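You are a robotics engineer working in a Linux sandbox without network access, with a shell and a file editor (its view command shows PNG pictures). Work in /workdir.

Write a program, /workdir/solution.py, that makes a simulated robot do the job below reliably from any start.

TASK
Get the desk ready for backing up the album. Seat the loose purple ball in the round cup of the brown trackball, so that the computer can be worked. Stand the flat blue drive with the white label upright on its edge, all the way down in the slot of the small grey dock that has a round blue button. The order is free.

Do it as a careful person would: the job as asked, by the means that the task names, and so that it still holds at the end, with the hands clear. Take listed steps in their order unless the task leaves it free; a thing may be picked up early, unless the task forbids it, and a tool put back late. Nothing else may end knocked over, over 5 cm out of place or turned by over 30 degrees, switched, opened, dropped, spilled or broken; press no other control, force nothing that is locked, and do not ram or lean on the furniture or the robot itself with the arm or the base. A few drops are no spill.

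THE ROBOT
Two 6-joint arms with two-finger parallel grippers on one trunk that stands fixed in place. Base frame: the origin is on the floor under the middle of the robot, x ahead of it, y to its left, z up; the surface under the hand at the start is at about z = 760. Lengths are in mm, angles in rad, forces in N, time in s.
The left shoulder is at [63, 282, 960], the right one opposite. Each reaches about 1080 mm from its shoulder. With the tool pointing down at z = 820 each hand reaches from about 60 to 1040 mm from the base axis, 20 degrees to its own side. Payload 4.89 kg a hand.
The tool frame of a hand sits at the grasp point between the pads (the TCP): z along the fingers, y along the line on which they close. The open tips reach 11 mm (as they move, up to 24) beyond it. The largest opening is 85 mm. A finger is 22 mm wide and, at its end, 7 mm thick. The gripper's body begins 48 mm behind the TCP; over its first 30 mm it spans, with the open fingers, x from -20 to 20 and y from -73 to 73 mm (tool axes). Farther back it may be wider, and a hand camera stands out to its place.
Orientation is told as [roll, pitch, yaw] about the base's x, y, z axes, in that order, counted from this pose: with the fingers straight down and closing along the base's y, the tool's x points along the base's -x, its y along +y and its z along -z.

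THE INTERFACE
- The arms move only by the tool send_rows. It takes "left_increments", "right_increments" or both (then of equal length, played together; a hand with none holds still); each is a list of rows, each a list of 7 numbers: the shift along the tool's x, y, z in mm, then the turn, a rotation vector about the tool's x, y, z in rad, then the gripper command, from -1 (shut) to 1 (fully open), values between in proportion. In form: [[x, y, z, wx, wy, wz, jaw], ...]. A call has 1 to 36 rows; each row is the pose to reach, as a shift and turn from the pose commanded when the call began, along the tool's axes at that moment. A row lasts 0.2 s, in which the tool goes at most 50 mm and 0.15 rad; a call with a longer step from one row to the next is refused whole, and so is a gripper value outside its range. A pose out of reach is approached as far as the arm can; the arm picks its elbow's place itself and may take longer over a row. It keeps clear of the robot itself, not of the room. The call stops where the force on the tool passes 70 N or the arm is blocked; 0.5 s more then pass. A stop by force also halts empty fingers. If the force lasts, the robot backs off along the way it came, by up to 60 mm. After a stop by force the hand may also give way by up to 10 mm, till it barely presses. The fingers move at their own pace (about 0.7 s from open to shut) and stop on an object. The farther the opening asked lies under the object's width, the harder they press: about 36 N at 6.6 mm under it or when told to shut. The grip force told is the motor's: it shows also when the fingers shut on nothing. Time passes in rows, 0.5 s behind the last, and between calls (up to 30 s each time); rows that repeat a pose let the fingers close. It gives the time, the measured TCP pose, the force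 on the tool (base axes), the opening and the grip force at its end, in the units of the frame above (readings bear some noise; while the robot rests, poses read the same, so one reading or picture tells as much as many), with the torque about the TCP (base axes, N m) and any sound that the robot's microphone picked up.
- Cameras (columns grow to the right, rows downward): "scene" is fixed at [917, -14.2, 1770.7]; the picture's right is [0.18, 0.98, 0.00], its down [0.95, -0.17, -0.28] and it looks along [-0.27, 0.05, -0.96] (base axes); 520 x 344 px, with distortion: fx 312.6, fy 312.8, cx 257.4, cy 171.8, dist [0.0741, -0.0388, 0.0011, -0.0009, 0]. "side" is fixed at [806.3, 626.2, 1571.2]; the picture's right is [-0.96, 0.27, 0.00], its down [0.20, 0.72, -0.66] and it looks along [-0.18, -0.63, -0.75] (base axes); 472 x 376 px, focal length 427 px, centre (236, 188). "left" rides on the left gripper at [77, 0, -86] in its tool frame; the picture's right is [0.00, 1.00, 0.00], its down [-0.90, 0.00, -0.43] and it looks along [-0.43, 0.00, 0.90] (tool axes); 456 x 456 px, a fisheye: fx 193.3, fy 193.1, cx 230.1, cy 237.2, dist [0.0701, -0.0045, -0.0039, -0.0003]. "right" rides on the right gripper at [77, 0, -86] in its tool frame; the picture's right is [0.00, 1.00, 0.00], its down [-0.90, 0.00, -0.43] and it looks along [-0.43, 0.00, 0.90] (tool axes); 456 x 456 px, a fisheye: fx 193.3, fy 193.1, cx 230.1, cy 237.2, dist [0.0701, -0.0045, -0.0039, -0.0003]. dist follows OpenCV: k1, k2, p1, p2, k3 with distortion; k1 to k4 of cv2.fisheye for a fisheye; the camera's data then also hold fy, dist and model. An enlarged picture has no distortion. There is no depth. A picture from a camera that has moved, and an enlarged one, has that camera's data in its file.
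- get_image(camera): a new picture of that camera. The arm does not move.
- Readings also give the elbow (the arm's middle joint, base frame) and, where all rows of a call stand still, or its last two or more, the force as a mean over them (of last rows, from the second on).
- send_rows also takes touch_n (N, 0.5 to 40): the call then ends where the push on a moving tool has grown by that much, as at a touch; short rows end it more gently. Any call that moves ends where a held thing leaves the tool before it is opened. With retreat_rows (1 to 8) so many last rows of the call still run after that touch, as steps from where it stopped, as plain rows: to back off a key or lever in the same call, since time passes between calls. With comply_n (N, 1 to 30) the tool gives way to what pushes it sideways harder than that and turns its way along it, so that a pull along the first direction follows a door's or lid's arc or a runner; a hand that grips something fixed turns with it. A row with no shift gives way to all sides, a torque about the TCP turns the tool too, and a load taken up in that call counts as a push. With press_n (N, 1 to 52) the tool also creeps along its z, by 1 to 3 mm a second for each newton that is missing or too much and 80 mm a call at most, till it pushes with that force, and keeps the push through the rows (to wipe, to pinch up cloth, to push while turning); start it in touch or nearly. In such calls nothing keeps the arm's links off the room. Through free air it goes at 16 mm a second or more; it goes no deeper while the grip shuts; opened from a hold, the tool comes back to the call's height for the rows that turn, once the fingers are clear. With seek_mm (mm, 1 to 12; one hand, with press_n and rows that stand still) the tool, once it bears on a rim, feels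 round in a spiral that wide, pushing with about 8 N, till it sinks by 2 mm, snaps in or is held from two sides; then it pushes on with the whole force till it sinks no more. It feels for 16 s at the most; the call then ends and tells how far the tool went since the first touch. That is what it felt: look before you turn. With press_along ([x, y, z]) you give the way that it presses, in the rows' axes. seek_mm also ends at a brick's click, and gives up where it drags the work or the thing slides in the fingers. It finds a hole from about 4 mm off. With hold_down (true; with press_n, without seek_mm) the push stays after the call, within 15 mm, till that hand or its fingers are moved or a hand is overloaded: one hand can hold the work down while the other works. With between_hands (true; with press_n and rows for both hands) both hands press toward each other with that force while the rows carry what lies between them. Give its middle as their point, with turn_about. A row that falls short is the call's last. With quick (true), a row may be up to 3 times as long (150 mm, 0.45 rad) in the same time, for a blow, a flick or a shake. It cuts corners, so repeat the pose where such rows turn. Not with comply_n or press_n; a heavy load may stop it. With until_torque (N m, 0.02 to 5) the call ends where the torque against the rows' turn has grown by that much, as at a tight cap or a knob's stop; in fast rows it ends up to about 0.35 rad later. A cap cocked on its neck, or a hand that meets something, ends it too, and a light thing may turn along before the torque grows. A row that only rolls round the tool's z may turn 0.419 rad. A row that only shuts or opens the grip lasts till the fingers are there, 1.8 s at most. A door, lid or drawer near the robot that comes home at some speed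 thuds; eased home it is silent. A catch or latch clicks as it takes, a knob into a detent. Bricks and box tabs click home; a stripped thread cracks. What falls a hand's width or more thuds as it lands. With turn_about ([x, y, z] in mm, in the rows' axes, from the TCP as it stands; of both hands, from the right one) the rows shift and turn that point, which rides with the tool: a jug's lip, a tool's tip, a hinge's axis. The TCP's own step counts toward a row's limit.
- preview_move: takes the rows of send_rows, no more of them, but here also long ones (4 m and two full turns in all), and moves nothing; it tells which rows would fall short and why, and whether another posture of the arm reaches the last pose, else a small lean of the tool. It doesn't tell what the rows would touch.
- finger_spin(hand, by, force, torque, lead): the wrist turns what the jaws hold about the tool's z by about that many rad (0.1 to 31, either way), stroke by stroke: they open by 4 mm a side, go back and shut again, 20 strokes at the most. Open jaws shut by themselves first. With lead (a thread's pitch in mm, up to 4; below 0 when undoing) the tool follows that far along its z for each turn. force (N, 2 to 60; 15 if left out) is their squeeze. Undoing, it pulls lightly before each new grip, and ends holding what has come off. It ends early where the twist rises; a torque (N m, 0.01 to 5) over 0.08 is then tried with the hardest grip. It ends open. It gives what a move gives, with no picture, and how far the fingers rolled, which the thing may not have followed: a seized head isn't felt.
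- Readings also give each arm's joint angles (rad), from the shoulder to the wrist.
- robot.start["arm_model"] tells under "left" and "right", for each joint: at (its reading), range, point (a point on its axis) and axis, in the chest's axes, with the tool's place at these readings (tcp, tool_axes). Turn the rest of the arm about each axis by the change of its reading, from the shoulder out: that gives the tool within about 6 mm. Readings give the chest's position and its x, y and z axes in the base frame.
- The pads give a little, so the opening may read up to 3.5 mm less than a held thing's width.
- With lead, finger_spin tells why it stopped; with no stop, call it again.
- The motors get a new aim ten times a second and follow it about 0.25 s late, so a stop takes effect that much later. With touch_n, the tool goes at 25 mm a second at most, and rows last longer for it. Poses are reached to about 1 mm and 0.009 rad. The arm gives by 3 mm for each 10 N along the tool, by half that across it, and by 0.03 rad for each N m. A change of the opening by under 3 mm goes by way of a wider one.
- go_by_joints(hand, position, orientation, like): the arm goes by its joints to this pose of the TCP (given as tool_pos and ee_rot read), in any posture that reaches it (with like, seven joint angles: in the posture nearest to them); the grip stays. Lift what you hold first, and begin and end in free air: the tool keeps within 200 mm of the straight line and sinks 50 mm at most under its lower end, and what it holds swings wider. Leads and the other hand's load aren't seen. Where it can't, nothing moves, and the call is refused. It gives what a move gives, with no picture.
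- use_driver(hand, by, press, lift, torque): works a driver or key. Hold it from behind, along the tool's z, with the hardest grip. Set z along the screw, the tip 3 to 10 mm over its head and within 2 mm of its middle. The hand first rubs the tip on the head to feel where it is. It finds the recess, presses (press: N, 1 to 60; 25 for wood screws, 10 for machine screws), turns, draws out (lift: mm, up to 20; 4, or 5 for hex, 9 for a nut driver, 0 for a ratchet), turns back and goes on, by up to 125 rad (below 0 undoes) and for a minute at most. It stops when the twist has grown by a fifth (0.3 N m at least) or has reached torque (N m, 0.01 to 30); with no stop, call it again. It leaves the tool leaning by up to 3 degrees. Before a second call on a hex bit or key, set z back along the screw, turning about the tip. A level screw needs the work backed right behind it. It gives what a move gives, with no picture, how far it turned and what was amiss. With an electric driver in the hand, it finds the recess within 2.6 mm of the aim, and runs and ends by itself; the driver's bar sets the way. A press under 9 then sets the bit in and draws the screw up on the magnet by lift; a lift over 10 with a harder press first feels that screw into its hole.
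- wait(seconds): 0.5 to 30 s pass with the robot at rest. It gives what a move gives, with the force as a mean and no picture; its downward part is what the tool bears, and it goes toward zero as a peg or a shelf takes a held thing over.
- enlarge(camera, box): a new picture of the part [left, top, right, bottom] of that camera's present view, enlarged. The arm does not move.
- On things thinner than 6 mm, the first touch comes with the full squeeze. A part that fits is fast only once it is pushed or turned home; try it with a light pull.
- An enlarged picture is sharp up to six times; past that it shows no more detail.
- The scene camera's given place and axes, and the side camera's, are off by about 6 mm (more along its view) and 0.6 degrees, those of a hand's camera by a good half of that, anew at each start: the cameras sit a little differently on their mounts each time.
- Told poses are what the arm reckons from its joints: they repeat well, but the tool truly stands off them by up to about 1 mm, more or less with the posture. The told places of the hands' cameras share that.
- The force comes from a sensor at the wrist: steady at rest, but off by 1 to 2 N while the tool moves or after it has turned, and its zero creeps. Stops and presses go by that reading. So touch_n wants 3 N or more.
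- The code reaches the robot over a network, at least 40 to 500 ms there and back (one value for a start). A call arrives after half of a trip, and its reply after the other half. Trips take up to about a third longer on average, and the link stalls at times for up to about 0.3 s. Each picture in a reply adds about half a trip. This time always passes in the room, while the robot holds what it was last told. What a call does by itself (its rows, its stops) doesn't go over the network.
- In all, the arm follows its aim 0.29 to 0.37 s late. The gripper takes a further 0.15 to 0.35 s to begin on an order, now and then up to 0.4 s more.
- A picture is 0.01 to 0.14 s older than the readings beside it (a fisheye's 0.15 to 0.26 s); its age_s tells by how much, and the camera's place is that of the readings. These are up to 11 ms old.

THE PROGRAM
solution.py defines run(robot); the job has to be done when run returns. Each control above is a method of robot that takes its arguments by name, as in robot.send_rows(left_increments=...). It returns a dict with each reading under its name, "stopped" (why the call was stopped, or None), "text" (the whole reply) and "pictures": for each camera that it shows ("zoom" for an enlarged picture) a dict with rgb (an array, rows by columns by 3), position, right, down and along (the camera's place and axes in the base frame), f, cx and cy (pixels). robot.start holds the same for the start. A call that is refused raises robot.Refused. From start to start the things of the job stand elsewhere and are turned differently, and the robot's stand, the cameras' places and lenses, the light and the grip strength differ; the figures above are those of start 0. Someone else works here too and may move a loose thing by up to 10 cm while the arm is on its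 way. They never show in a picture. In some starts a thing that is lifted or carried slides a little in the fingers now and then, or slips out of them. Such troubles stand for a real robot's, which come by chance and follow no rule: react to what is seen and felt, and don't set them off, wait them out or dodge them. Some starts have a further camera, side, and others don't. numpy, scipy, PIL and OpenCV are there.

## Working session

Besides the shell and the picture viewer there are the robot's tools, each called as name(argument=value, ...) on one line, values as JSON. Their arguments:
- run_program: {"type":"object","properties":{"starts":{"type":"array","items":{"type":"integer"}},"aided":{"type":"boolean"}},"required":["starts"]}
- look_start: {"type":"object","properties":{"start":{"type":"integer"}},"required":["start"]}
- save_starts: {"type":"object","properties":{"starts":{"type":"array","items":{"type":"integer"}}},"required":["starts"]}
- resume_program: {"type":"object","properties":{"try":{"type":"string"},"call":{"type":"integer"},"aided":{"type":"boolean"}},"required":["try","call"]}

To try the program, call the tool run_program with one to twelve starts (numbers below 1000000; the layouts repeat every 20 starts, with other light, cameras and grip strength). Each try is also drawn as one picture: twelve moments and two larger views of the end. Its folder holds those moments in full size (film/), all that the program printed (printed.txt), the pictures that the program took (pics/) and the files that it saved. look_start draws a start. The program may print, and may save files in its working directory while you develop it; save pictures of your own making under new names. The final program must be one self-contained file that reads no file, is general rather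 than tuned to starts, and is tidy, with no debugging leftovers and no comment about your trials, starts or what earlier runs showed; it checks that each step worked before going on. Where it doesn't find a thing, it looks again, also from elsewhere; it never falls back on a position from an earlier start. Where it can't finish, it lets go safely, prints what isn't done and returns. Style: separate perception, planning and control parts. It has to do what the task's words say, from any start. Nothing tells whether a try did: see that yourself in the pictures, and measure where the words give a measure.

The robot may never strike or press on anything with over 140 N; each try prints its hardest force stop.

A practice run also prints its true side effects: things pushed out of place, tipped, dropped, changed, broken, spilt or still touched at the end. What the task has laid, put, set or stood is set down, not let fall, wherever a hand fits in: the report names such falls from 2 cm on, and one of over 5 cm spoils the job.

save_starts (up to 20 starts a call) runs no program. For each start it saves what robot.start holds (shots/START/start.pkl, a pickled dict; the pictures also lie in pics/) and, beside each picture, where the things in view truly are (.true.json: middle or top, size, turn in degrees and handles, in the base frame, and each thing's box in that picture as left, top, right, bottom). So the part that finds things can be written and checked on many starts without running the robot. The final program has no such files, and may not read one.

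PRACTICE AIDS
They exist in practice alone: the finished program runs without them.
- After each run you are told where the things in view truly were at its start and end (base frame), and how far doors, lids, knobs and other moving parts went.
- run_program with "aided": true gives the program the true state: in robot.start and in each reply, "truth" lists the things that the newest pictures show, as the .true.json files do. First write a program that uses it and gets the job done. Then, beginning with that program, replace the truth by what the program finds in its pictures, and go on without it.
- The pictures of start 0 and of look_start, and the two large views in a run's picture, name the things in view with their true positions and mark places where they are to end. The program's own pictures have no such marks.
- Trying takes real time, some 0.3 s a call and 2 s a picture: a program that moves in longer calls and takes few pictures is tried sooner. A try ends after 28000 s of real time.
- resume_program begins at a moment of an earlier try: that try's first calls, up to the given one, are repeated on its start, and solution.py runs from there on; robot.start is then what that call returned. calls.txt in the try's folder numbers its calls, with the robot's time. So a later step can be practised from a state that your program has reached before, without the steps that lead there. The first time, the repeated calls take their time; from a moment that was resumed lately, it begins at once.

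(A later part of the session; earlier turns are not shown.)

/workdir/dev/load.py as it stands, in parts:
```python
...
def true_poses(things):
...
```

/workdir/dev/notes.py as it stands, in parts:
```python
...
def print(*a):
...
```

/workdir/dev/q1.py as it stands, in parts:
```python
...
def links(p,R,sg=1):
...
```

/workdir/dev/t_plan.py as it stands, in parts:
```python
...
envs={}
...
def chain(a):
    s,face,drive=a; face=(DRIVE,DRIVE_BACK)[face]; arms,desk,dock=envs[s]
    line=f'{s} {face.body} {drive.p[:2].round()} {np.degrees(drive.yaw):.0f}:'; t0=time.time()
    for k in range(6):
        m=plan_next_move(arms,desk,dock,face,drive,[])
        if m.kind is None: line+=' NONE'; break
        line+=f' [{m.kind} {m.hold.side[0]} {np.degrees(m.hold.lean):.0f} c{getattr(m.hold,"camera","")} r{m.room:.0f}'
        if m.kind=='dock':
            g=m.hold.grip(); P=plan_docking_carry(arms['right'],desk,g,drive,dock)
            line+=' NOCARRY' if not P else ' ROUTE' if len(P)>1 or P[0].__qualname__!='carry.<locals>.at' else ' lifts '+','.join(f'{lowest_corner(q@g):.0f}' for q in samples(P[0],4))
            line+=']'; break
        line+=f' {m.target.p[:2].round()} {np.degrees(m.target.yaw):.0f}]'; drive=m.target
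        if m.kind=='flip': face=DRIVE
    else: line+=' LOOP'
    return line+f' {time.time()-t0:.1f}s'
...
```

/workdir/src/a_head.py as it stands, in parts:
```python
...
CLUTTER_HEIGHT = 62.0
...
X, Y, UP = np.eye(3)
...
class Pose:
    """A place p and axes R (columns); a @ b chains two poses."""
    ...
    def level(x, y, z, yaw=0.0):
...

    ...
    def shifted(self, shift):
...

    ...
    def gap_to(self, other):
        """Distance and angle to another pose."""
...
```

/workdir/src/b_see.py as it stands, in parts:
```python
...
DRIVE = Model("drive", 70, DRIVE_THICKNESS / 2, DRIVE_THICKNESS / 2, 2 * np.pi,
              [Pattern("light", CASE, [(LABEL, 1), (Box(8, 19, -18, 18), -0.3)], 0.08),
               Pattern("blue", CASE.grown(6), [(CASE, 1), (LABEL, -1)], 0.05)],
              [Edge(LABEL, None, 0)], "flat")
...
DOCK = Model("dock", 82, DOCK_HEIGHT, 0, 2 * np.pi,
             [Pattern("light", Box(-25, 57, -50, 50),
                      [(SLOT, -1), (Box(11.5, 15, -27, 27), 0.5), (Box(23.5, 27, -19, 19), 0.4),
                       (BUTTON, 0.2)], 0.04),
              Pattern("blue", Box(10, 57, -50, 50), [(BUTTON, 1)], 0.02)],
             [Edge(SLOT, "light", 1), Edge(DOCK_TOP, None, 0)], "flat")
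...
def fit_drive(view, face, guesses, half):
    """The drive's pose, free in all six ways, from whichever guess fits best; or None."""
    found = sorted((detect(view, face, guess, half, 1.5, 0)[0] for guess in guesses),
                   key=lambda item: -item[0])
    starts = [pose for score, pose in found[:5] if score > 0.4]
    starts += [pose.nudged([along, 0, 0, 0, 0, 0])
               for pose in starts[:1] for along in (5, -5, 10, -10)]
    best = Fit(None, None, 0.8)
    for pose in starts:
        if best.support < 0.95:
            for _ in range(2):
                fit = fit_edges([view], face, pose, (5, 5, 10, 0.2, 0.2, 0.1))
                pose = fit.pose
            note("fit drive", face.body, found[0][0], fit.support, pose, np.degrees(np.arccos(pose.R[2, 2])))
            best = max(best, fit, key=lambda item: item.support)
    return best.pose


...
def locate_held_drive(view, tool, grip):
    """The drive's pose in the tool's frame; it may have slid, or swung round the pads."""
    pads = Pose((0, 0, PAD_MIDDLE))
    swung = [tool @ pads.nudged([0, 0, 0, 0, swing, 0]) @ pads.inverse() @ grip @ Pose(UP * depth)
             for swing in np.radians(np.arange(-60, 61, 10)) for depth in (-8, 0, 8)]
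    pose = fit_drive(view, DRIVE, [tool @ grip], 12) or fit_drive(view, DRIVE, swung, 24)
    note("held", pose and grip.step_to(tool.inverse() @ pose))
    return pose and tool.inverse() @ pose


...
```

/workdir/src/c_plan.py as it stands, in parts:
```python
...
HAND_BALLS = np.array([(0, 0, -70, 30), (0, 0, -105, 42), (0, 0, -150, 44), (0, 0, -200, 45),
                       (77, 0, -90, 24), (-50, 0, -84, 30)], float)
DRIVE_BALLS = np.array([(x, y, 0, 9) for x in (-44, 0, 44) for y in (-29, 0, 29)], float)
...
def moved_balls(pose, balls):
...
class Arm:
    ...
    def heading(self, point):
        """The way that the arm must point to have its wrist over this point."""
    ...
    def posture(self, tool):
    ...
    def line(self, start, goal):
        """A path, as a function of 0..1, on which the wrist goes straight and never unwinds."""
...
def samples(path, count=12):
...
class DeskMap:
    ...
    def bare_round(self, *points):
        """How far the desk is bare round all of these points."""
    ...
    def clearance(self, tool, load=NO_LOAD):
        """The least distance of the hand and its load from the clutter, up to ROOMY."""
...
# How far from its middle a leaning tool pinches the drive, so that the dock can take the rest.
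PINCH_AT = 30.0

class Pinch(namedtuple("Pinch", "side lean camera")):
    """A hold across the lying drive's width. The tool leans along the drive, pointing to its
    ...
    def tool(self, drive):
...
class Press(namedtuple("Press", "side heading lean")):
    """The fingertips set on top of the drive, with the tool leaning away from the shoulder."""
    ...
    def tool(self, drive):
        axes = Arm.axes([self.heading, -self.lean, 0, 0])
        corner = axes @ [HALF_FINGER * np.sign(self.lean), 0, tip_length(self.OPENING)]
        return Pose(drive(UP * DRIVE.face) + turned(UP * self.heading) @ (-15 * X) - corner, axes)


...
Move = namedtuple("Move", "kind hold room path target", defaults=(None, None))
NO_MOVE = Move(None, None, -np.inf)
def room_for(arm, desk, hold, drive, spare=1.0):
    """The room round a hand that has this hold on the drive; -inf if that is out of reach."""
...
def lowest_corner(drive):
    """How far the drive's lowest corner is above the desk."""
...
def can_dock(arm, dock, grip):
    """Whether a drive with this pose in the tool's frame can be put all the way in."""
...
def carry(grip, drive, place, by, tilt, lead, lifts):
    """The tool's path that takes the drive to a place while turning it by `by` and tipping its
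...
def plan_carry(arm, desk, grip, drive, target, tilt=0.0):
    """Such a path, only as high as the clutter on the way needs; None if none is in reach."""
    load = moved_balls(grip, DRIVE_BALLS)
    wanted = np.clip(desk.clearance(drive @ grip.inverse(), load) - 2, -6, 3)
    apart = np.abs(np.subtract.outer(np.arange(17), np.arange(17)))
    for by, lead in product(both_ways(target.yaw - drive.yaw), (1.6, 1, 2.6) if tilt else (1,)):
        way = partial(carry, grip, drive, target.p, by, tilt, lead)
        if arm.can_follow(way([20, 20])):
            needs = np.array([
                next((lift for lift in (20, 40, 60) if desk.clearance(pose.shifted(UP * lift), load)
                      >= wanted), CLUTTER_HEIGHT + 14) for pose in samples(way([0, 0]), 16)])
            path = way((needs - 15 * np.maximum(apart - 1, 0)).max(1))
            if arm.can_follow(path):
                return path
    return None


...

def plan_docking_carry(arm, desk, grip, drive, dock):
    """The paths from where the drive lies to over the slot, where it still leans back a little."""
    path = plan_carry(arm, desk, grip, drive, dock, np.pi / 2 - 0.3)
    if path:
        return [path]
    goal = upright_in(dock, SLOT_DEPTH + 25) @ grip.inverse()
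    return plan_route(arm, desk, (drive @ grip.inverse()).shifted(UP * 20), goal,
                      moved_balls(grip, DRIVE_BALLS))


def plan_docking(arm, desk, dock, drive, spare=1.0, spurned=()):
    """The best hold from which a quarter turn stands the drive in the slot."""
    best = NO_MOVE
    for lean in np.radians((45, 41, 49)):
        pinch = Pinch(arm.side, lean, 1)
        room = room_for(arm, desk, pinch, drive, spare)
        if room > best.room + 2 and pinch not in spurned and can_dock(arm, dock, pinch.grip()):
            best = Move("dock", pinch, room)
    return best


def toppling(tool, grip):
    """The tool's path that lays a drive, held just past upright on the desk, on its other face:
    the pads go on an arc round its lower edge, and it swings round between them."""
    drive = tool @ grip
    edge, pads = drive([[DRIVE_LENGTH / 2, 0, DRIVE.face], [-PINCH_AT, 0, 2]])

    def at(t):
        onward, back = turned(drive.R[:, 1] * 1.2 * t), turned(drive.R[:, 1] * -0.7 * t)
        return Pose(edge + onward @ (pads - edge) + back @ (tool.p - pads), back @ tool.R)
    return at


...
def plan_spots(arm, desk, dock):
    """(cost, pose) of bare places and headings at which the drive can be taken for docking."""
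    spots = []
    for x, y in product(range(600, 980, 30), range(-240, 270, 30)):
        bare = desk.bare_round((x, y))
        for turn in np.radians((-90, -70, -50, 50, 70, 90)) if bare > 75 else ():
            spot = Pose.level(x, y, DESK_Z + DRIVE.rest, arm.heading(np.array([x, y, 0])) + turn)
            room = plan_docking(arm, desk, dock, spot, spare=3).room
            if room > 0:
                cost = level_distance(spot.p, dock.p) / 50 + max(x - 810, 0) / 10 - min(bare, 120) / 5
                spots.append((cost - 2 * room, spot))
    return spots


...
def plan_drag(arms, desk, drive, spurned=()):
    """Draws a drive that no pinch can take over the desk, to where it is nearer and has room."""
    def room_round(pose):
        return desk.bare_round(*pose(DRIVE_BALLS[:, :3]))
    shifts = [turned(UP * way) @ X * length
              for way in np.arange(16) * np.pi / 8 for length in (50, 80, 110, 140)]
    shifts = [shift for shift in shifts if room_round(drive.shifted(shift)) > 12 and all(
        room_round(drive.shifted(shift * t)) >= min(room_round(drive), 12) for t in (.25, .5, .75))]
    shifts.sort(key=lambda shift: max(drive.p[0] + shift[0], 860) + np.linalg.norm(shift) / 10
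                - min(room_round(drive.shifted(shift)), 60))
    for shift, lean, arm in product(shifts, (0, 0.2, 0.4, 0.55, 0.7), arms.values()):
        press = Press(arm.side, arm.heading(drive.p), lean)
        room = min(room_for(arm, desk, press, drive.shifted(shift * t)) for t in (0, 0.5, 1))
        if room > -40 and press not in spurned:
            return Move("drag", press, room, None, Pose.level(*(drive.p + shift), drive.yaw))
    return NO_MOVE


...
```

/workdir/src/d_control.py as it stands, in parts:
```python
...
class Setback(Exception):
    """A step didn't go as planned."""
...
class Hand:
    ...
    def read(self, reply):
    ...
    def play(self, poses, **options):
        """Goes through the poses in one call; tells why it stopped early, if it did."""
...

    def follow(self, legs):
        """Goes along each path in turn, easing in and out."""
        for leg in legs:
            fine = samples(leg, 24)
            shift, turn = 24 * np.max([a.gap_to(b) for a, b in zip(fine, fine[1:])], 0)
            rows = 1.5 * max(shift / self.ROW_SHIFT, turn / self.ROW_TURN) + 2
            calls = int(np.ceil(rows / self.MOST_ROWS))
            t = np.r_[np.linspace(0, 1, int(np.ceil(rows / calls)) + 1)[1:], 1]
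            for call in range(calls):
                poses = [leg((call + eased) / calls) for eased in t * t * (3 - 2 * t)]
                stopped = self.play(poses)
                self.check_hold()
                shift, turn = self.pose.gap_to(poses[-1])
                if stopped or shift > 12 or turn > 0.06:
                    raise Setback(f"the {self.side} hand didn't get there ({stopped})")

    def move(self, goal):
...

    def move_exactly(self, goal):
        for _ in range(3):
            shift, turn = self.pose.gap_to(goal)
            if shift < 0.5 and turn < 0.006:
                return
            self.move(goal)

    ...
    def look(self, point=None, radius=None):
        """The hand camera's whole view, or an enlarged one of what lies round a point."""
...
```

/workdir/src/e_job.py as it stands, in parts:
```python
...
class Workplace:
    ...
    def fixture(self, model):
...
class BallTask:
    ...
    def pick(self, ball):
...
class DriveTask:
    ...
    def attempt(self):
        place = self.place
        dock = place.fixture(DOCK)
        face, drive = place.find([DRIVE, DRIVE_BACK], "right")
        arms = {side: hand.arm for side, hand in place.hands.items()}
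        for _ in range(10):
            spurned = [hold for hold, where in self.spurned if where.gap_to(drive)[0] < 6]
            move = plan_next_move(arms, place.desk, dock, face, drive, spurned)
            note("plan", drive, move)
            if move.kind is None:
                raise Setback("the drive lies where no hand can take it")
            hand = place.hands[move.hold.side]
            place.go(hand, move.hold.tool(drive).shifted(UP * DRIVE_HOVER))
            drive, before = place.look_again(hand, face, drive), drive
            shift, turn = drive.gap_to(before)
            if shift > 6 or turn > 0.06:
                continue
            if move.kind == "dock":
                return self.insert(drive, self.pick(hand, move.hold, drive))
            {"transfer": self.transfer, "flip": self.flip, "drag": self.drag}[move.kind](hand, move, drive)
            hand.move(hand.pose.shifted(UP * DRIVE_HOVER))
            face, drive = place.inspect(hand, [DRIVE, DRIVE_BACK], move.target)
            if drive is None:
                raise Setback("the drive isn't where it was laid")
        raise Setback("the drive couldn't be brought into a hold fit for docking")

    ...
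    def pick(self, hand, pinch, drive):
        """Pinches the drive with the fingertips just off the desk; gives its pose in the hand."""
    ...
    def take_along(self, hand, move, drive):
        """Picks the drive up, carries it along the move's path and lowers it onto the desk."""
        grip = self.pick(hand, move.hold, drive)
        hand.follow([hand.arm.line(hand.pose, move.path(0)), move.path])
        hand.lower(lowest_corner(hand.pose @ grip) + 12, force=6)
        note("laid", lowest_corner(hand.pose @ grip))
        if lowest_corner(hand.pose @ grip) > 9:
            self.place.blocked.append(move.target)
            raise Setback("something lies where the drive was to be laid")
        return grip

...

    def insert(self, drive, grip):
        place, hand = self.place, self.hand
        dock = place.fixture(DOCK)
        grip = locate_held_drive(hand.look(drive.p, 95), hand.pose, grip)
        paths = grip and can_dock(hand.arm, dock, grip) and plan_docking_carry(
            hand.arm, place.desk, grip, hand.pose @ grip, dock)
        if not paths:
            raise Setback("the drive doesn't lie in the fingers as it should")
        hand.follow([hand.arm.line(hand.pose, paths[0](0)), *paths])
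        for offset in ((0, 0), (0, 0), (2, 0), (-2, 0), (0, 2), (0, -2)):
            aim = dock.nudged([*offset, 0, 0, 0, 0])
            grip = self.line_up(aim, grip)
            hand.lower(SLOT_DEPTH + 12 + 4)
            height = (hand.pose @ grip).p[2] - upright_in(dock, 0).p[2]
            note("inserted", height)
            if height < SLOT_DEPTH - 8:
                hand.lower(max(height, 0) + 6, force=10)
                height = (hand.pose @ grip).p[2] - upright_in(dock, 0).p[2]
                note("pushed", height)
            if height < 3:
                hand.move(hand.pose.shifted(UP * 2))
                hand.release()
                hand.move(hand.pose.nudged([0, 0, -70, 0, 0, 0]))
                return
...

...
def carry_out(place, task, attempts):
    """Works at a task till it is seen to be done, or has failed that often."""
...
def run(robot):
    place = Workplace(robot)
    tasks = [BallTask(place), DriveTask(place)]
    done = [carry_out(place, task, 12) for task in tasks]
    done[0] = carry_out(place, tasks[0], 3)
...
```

```bash
cd /workdir && python3 - <<'E'
p='src/c_plan.py'; s=open(p).read()
s=s.replace("PINCH_AT = 30.0","PINCH_AT = 20.0")
s=s.replace('''            needs = np.array([
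                next((lift for lift in (20, 40, 60) if desk.clearance(pose.shifted(UP * lift), load)
                      >= wanted), CLUTTER_HEIGHT + 14) for pose in samples(way([0, 0]), 16)])
''','''            needs = np.array([
                next((lift for lift in (20, 40) if desk.clearance(pose.shifted(UP * lift), load)
                      >= wanted), CLUTTER_HEIGHT + 16) for pose in samples(way([0, 0]), 16)])
''')
open(p,'w').write(s)
p='src/b_see.py'; s=open(p).read()
s=s.replace("fit_drive(view, DRIVE, [tool @ grip], 12) or","fit_drive(view, DRIVE, [tool @ grip], 33) or")
s=s.replace("if best.support < 0.95:","if best.support < 0.93:")
open(p,'w').write(s)
p='src/d_control.py'; s=open(p).read()
s=s.replace('''    def follow(self, legs):''','''    def follow(self, legs, **options):''').replace("stopped = self.play(poses)\n","stopped = self.play(poses, **options)\n")
s=s.replace('''    def move_exactly(self, goal):
        for _ in range(3):
            shift, turn = self.pose.gap_to(goal)
            if shift < 0.5 and turn < 0.006:''','''    def carry(self, paths):
        """Takes what it holds to the start of the paths and along them, stopping at a bump."""
        self.follow([self.arm.line(self.pose, paths[0](0)), *paths], touch_n=10)

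    def move_exactly(self, goal):
        for _ in range(3):
            shift, turn = self.pose.gap_to(goal)
            if shift < 0.7 and turn < 0.008:''')
open(p,'w').write(s)
p='src/e_job.py'; s=open(p).read()
s=s.replace("hand.follow([hand.arm.line(hand.pose, move.path(0)), move.path])","hand.carry([move.path])").replace("hand.follow([hand.arm.line(hand.pose, paths[0](0)), *paths])","hand.carry(paths)")
s=s.replace("carry_out(place, task, 12)","carry_out(place, task, 16)")
open(p,'w').write(s)
E
dev/build.sh dev && OMP_NUM_THREADS=1 python3 dev/t_plan.py start && OMP_NUM_THREADS=1 python3 dev/t_plan.py back | grep -c "dock" ; OMP_NUM_THREADS=1 python3 dev/t_plan.py moved 10 > dev/moved.txt; grep -cE "drag" dev/moved.txt;  grep -E "NONE|LOOP|NOCARRY|ROUTE|r-" dev/moved.txt | cut -c1-200
```

```text
1448 solution.py
0 flat [975.  14.] -48: [transfer l 25 c1 r12 [810. -30.] -52] [dock r 45 c1 r12 lifts 20,33,78,78,78] 0.6s
1 flat [966.  85.] -180: [transfer l -25 c1 r12 [840.  60.] 93] [dock r 45 c1 r12 lifts 20,20,48,78,78] 0.3s
2 flat [906.  10.] -112: [transfer r -25 c-1 r12 [840. -60.] -54] [dock r 45 c1 r12 lifts 20,20,78,78,78] 0.5s
3 flat [972.  19.] 10: [transfer l 25 c1 r12 [810.  60.] 74] [dock r 45 c1 r12 lifts 20,20,48,78,78] 0.5s
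4 flat [875. -29.] -2: [dock r 41 c1 r12 lifts 20,78,78,78,78] 0.0s
5 flat [965. -66.] -121: [transfer r -25 c-1 r12 [780. -30.] -71] [dock r 45 c1 r12 lifts 20,48,78,78,78] 0.5s
6 flat [793.  23.] -18: [transfer l 0 c-1 r12 [810.  30.] -28] [dock r 45 c1 r12 lifts 20,48,78,78,78] 0.5s
7 flat [821.  -3.] -98: [transfer l 0 c1 r12 [840.  30.] -49] [dock r 45 c1 r12 lifts 20,33,78,78,78] 0.4s
8 flat [835.  67.] -85: [transfer l 0 c1 r12 [780. -30.] -71] [dock r 45 c1 r12 lifts 20,48,78,78,78] 0.6s
9 flat [910. -24.] 22: [transfer l 25 c1 r12 [810. -30.] 68] [dock r 45 c1 r12 lifts 20,20,33,78,78] 0.8s
10 flat [986.  65.] 176: [transfer l -35 c1 r11 [690. 210.] 126] [dock r 45 c1 r12 lifts 20,63,78,78,78] 0.3s
11 flat [853. -51.] -31: [dock r 41 c1 r9 lifts 20,78,78,78,78] 0.0s
12 flat [934.  -9.] 140: [transfer l -25 c-1 r12 [840. -30.] 108] [dock r 45 c1 r12 lifts 20,20,48,78,78] 0.5s
13 flat [ 985. -109.] 69: [transfer r 25 c1 r1 [840.   0.] 70] [dock r 45 c1 r12 lifts 20,20,48,78,78] 0.6s
14 flat [944.  11.] -102: [transfer r -35 c-1 r12 [810. -60.] -74] [dock r 45 c1 r12 lifts 20,33,78,78,78] 0.5s
15 flat [752.  19.] 77: [dock r 45 c1 r12 lifts 20,20,33,78,78] 0.0s
16 flat [863.   6.] 18: [transfer l 15 c1 r12 [810.   0.] 70] [dock r 45 c1 r12 lifts 20,20,48,78,78] 0.8s
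17 flat [ 961. -135.] -126: [transfer r -15 c-1 r12 [780. -30.] -71] [dock r 45 c1 r12 lifts 20,48,78,78,78] 0.6s
18 flat [973. -53.] 63: [transfer r 25 c1 r10 [840.   0.] 70] [dock r 45 c1 r12 lifts 20,20,48,78,78] 0.6s
19 flat [783.  38.] 35: [transfer l 0 c1 r12 [840.   0.] 70] [dock r 45 c1 r12 lifts 20,20,48,78,78] 0.4s
20
30
1 flat [1013.   46.] 44: [dock r 41 c1 r12 ROUTE] 0.0s
1 flat [909.  54.] 62: [dock r 45 c1 r12 ROUTE] 0.1s
2 flat [957. -13.] 82: [dock r 45 c1 r12 ROUTE] 0.0s
2 flat [965.  89.] 140: [drag l 23 c r-1 [911. -40.] 140] [transfer l -25 c-1 r12 [840. -30.] 108] [dock r 45 c1 r12 lifts 20,20,48,78,78] 1.0s
3 flat [1056.   41.] 41: NONE 0.8s
3 flat [1057.   34.] -174: NONE 0.6s
4 flat [939.  -4.] -25: [dock r 45 c1 r12 ROUTE] 0.0s
5 flat [ 924. -141.] -120: [transfer r -15 c-1 r-1 [780. -30.] -71] [dock r 45 c1 r12 lifts 20,48,78,78,78] 0.5s
7 flat [910.  -7.] -5: [dock r 41 c1 r12 ROUTE] 0.0s
7 flat [772. -26.] -39: [transfer l 15 c1 r-1 [840.  30.] -49] [dock r 45 c1 r12 lifts 20,33,78,78,78] 0.4s
10 flat [996. 152.] 52: [drag l 23 c r3 [866.  98.] 52] [transfer l 0 c1 r12 [870.  90.] 74] [dock r 45 c1 r12 ROUTE] 0.4s
10 flat [1020.  156.] -121: [drag l 23 c r12 [890. 103.] -121] [transfer l 0 c1 r12 [870.  90.] -26] [dock r 45 c1 r12 ROUTE] 0.4s
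10 flat [1040.   -8.] -39: [drag r 40 c r-4 [941.  91.] -39] [transfer l 15 c1 r12 [870.  90.] -26] [dock r 45 c1 r12 ROUTE] 0.6s
10 flat [897.  84.] 65: [dock r 45 c1 r12 ROUTE] 0.0s
10 flat [1031.  -10.] 69: [drag l 40 c r-1 [989.  91.] 69] [drag l 23 c r3 [860.  38.] 69] [transfer l 0 c1 r12 [870.  90.] 74] [dock r 45 c1 r12 ROUTE] 0.7s
10 flat [1064.   17.] -115: NONE 0.5s
10 flat [985.  11.] -27: [drag l 32 c r-8 [886. 110.] -27] [dock r 45 c1 r11 ROUTE] 0.2s
12 flat [967.  84.] 62: [dock r 45 c1 r12 ROUTE] 0.0s
13 flat [935. -44.] 63: [transfer r 25 c-1 r-2 [840.   0.] 70] [dock r 45 c1 r12 lifts 20,20,48,78,78] 0.4s
13 flat [1054. -178.] -86: [drag r 32 c r-10 [955. -79.] -86] [drag r 11 c r12 [856.  20.] -86] [transfer l 0 c1 r12 [840.   0.] -50] [dock r 45 c1 r12 lifts 20,33,78,78,78] 1.0s
13 flat [1078. -126.] 166: [drag r 40 c r-11 [949. -73.] 166] [transfer r -25 c-1 r1 [810.  30.] 112] [dock r 45 c1 r12 lifts 20,20,48,78,78] 0.7s
17 flat [1013.  -87.] 44: [dock r 41 c1 r12 ROUTE] 0.0s
17 flat [1015.  -66.] 61: [dock r 45 c1 r12 ROUTE] 0.0s
17 flat [ 910. -111.] 59: [transfer r 15 c1 r-1 [810.   0.] 70] [dock r 45 c1 r12 lifts 20,20,48,78,78] 0.4s
18 flat [1029. -129.] -153: [transfer r -25 c-1 r-1 [630. 150.] -55] [dock r 45 c1 r12 lifts 48,78,78,78,78] 0.3s
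18 flat [1038.  -49.] -36: [drag r 40 c r12 [908.   4.] -36] [dock r 45 c1 r12 ROUTE] 0.4s
18 flat [917. -44.] -48: [dock r 45 c1 r12 ROUTE] 0.0s
18 flat [1055.  -39.] -101: NONE 0.5s
18 flat [975.  33.] -9: [dock r 41 c1 r12 ROUTE] 0.0s
```

```bash
cd /workdir && cat > dev/q6.py <<'E'
import sys; sys.argv=['x','none']
exec(open('/workdir/dev/t_plan.py').read().split("if __name__")[0])
for s,x,y,a in ((3,1056,41,41),(10,1064,17,-115),(18,1055,-39,-101)):
    arms,desk,dock=envs[s]; d=Pose.level(x,y,764.75,np.radians(a)); print(s,dock.p,desk.bare_round(*d(DRIVE_BALLS[:,:3])))
    for arm in arms.values():
      for l in (.55,.62,.7,.75,.8):
        p=Press(arm.side,arm.heading(d.p),l); tool=p.tool(d); P=arm.posture(tool); h=moved_balls(tool,HAND_BALLS)
        print('  ',arm.side,l,round(P.slack),round(arm.posture(tool.shifted(UP*65)).slack),(P.links[:,2]-P.links[:,3]).min().round(),(h[:,2]-h[:,3]).min().round(),[round(room_for(arm,desk,p,d.shifted(-X*t)),0) for t in (0,40,80)])
E
python3 dev/q6.py
```

```text
3 [ 816. -160.  806.] 34.181396484375
   left 0.55 -10 -12 886.0 809.0 [-inf, 12.0, 12.0]
   left 0.62 2 1 871.0 800.0 [-inf, 12.0, 12.0]
   left 0.7 14 14 852.0 791.0 [-inf, 12.0, 12.0]
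   left 0.75 20 22 840.0 784.0 [12.0, 12.0, 12.0]
   left 0.8 25 28 827.0 778.0 [-inf, -inf, -inf]
   right 0.55 -42 -44 886.0 809.0 [-inf, -inf, 12.0]
   right 0.62 -30 -31 871.0 800.0 [-inf, -inf, 12.0]
   right 0.7 -19 -18 852.0 791.0 [-inf, 12.0, 12.0]
   right 0.75 -12 -11 840.0 784.0 [-inf, 12.0, 12.0]
   right 0.8 -7 -4 827.0 778.0 [-inf, -inf, -inf]
10 [ 916. -160.  806.] 66.5906982421875
   left 0.55 -26 -28 886.0 809.0 [-inf, -inf, -38.0]
   left 0.62 -14 -15 871.0 800.0 [-inf, 1.0, -39.0]
   left 0.7 -3 -2 852.0 791.0 [-inf, -4.0, -39.0]
   left 0.75 4 6 840.0 784.0 [-inf, -6.0, -39.0]
   left 0.8 9 12 827.0 778.0 [-inf, -inf, -inf]
   right 0.55 -39 -41 886.0 809.0 [-inf, -inf, 2.0]
   right 0.62 -28 -28 871.0 800.0 [-inf, -inf, -1.0]
   right 0.7 -16 -15 852.0 791.0 [-inf, -1.0, -6.0]
   right 0.75 -10 -8 840.0 784.0 [-inf, -5.0, -6.0]
   right 0.8 -4 -1 827.0 778.0 [-inf, -inf, -inf]
18 [ 866. -210.  806.] 61.13489532470703
   left 0.55 -40 -42 886.0 809.0 [-inf, -inf, 12.0]
   left 0.62 -28 -29 871.0 800.0 [-inf, -inf, 12.0]
   left 0.7 -17 -16 852.0 791.0 [-inf, 12.0, 12.0]
   left 0.75 -10 -9 840.0 784.0 [-inf, 12.0, 12.0]
   left 0.8 -5 -2 827.0 778.0 [-inf, -inf, -inf]
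   right 0.55 -10 -12 886.0 809.0 [-inf, 12.0, 12.0]
   right 0.62 2 1 871.0 800.0 [-inf, 12.0, 12.0]
   right 0.7 14 15 852.0 791.0 [-inf, 12.0, 12.0]
   right 0.75 20 22 840.0 784.0 [12.0, 12.0, 12.0]
   right 0.8 25 28 827.0 778.0 [-inf, -inf, -inf]
```

```bash
cd /workdir && python3 - <<'E'
p='src/c_plan.py'; s=open(p).read()
s=s.replace("@ (-15 * X) - corner","@ (-24 * X) - corner")
s=s.replace("(0, 0.2, 0.4, 0.55, 0.7), arms","(0, 0.2, 0.4, 0.55, 0.68, 0.76), arms").replace("drive.shifted(shift * t)) for t in (0, 0.5, 1))\n        if room > -40","drive.shifted(shift * t), 0.2)\n                   for t in (0, 0.5, 1))\n        if room > -12")
a=s.index('def plan_docking_carry'); b=s.index('def toppling')
s=s[:a]+'''def plan_docking(arm, desk, dock, drive, spare=1.0, spurned=()):
    """The best hold from which a quarter turn stands the drive in the slot, with the path to
    over the slot, where the drive still leans back a little."""
    best = NO_MOVE
    for lean in np.radians((45, 41, 49)):
        pinch = Pinch(arm.side, lean, 1)
        room = room_for(arm, desk, pinch, drive, spare)
        if room > best.room + 2 and pinch not in spurned and can_dock(arm, dock, pinch.grip()):
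            path = plan_carry(arm, desk, pinch.grip(), drive, dock, np.pi / 2 - 0.3)
            best = Move("dock", pinch, room, path) if path else best
    return best


'''+s[b:]
s=s.replace("for x, y in product(range(600, 980, 30), range(-240, 270, 30)):","for x, y in product(range(600, 930, 30), range(-180, 240, 30)):")
open(p,'w').write(s)
p='src/e_job.py'; s=open(p).read()
s=s.replace("return self.insert(drive, self.pick(hand, move.hold, drive))","return self.insert(hand, move, drive)")
a=s.index('    def insert(self'); b=s.index('        for offset in ((0, 0), (0, 0)')
s=s[:a]+'''    def insert(self, hand, move, drive):
        dock = self.place.fixture(DOCK)
        meant = self.pick(hand, move.hold, drive)
        grip = locate_held_drive(hand.look(drive.p, 95), hand.pose, meant)
        if grip is None or grip.gap_to(meant)[0] > 8:
            raise Setback("the drive doesn't lie in the fingers as it should")
        hand.carry(move.path)
'''+s[b:]
s=s.replace("hand.carry([move.path])","hand.carry(move.path)")
open(p,'w').write(s)
p='src/d_control.py'; s=open(p).read()
s=s.replace('''    def carry(self, paths):
        """Takes what it holds to the start of the paths and along them, stopping at a bump."""
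        self.follow([self.arm.line(self.pose, paths[0](0)), *paths], touch_n=10)''','''    def carry(self, path):
        """Takes what it holds to the start of the path and along it, stopping at a bump."""
        self.follow([self.arm.line(self.pose, path(0)), path], touch_n=10)''')
open(p,'w').write(s)
p='dev/t_plan.py'; s=open(p).read()
a=s.index("            g=m.hold.grip(); P="); b=s.index("            line+=']'; break")
s=s[:a]+"            g=m.hold.grip(); line+=' lifts '+','.join(f'{lowest_corner(q@g):.0f}' for q in samples(m.path,4))\n"+s[b:]
open(p,'w').write(s)
E
dev/build.sh dev && OMP_NUM_THREADS=1 python3 dev/t_plan.py start | cut -c1-150 && OMP_NUM_THREADS=1 python3 dev/t_plan.py back | grep -c "dock" ; OMP_NUM_THREADS=1 python3 dev/t_plan.py moved 10 > dev/moved.txt; grep -cE "drag" dev/moved.txt;  grep -E "NONE|LOOP|NOCARRY|ROUTE|r-" dev/moved.txt | cut -c1-200
```

```text
1439 solution.py
0 flat [975.  14.] -48: [transfer l 25 c1 r12 [810. -30.] -52] [dock r 45 c1 r12 lifts 20,33,78,78,78] 7.4s
1 flat [966.  85.] -180: [transfer l -25 c1 r12 [840.  60.] 93] [dock r 45 c1 r12 lifts 20,20,48,78,78] 3.2s
2 flat [906.  10.] -112: [transfer r -25 c-1 r12 [840. -60.] -54] [dock r 45 c1 r12 lifts 20,20,78,78,78] 7.0s
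3 flat [972.  19.] 10: [transfer l 25 c1 r12 [810.  60.] 74] [dock r 45 c1 r12 lifts 20,20,48,78,78] 5.2s
4 flat [875. -29.] -2: [dock r 41 c1 r12 lifts 20,78,78,78,78] 0.0s
5 flat [965. -66.] -121: [transfer r -25 c-1 r12 [780. -30.] -71] [dock r 45 c1 r12 lifts 20,48,78,78,78] 7.1s
6 flat [793.  23.] -18: [transfer l 0 c-1 r12 [810.  30.] -28] [dock r 45 c1 r12 lifts 20,48,78,78,78] 5.2s
7 flat [821.  -3.] -98: [transfer l 0 c1 r12 [840.  30.] -49] [dock r 45 c1 r12 lifts 20,33,78,78,78] 4.1s
8 flat [835.  67.] -85: [transfer l 0 c1 r12 [780. -30.] -71] [dock r 45 c1 r12 lifts 20,48,78,78,78] 7.2s
9 flat [910. -24.] 22: [transfer l 25 c1 r12 [810. -30.] 68] [dock r 45 c1 r12 lifts 20,20,33,78,78] 5.5s
10 flat [986.  65.] 176: [transfer l -35 c1 r11 [690. 210.] 126] [dock r 45 c1 r12 lifts 20,63,78,78,78] 2.1s
11 flat [853. -51.] -31: [dock r 41 c1 r9 lifts 20,78,78,78,78] 0.0s
12 flat [934.  -9.] 140: [transfer l -25 c-1 r12 [840. -30.] 108] [dock r 45 c1 r12 lifts 20,20,48,78,78] 5.4s
13 flat [ 985. -109.] 69: [transfer r 25 c1 r1 [840.   0.] 70] [dock r 45 c1 r12 lifts 20,20,48,78,78] 3.6s
14 flat [944.  11.] -102: [transfer r -35 c-1 r12 [810. -60.] -74] [dock r 45 c1 r12 lifts 20,33,78,78,78] 4.6s
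15 flat [752.  19.] 77: [dock r 45 c1 r12 lifts 20,20,33,78,78] 0.0s
16 flat [863.   6.] 18: [transfer l 15 c1 r12 [810.   0.] 70] [dock r 45 c1 r12 lifts 20,20,48,78,78] 4.7s
17 flat [ 961. -135.] -126: [transfer r -15 c-1 r12 [780. -30.] -71] [dock r 45 c1 r12 lifts 20,48,78,78,78] 5.3s
18 flat [973. -53.] 63: [transfer r 25 c1 r10 [840.   0.] 70] [dock r 45 c1 r12 lifts 20,20,48,78,78] 4.1s
19 flat [783.  38.] 35: [transfer l 0 c1 r12 [840.   0.] 70] [dock r 45 c1 r12 lifts 20,20,48,78,78] 3.9s
20
35
5 flat [ 924. -141.] -120: [transfer r -15 c-1 r-1 [780. -30.] -71] [dock r 45 c1 r12 lifts 20,48,78,78,78] 4.0s
7 flat [772. -26.] -39: [transfer l 15 c1 r-1 [840.  30.] -49] [dock r 45 c1 r12 lifts 20,33,78,78,78] 3.2s
10 flat [1031.  -10.] 69: [drag l 39 c r-2 [989.  91.] 69] [drag l 23 c r3 [860.  38.] 69] [transfer l 0 c1 r12 [840.  60.] 93] [dock r 45 c1 r12 lifts 20,20,48,78,78] 7.4s
13 flat [935. -44.] 63: [transfer r 25 c-1 r-2 [840.   0.] 70] [dock r 45 c1 r12 lifts 20,20,48,78,78] 3.5s
13 flat [1078. -126.] 166: [drag r 39 c r-7 [949. -73.] 166] [transfer r -25 c-1 r1 [810.  30.] 112] [dock r 45 c1 r12 lifts 20,20,48,78,78] 7.3s
17 flat [ 910. -111.] 59: [transfer r 15 c1 r-1 [810.   0.] 70] [dock r 45 c1 r12 lifts 20,20,48,78,78] 4.5s
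18 flat [1029. -129.] -153: [transfer r -25 c-1 r-1 [630. 150.] -55] [dock r 45 c1 r12 lifts 48,78,78,78,78] 3.9s
18 flat [1055.  -39.] -101: [drag r 39 c r12 [915. -39.] -101] [transfer r -25 c1 r-2 [780.  60.] -45] [dock r 45 c1 r12 lifts 20,20,48,78,78] 7.0s
```

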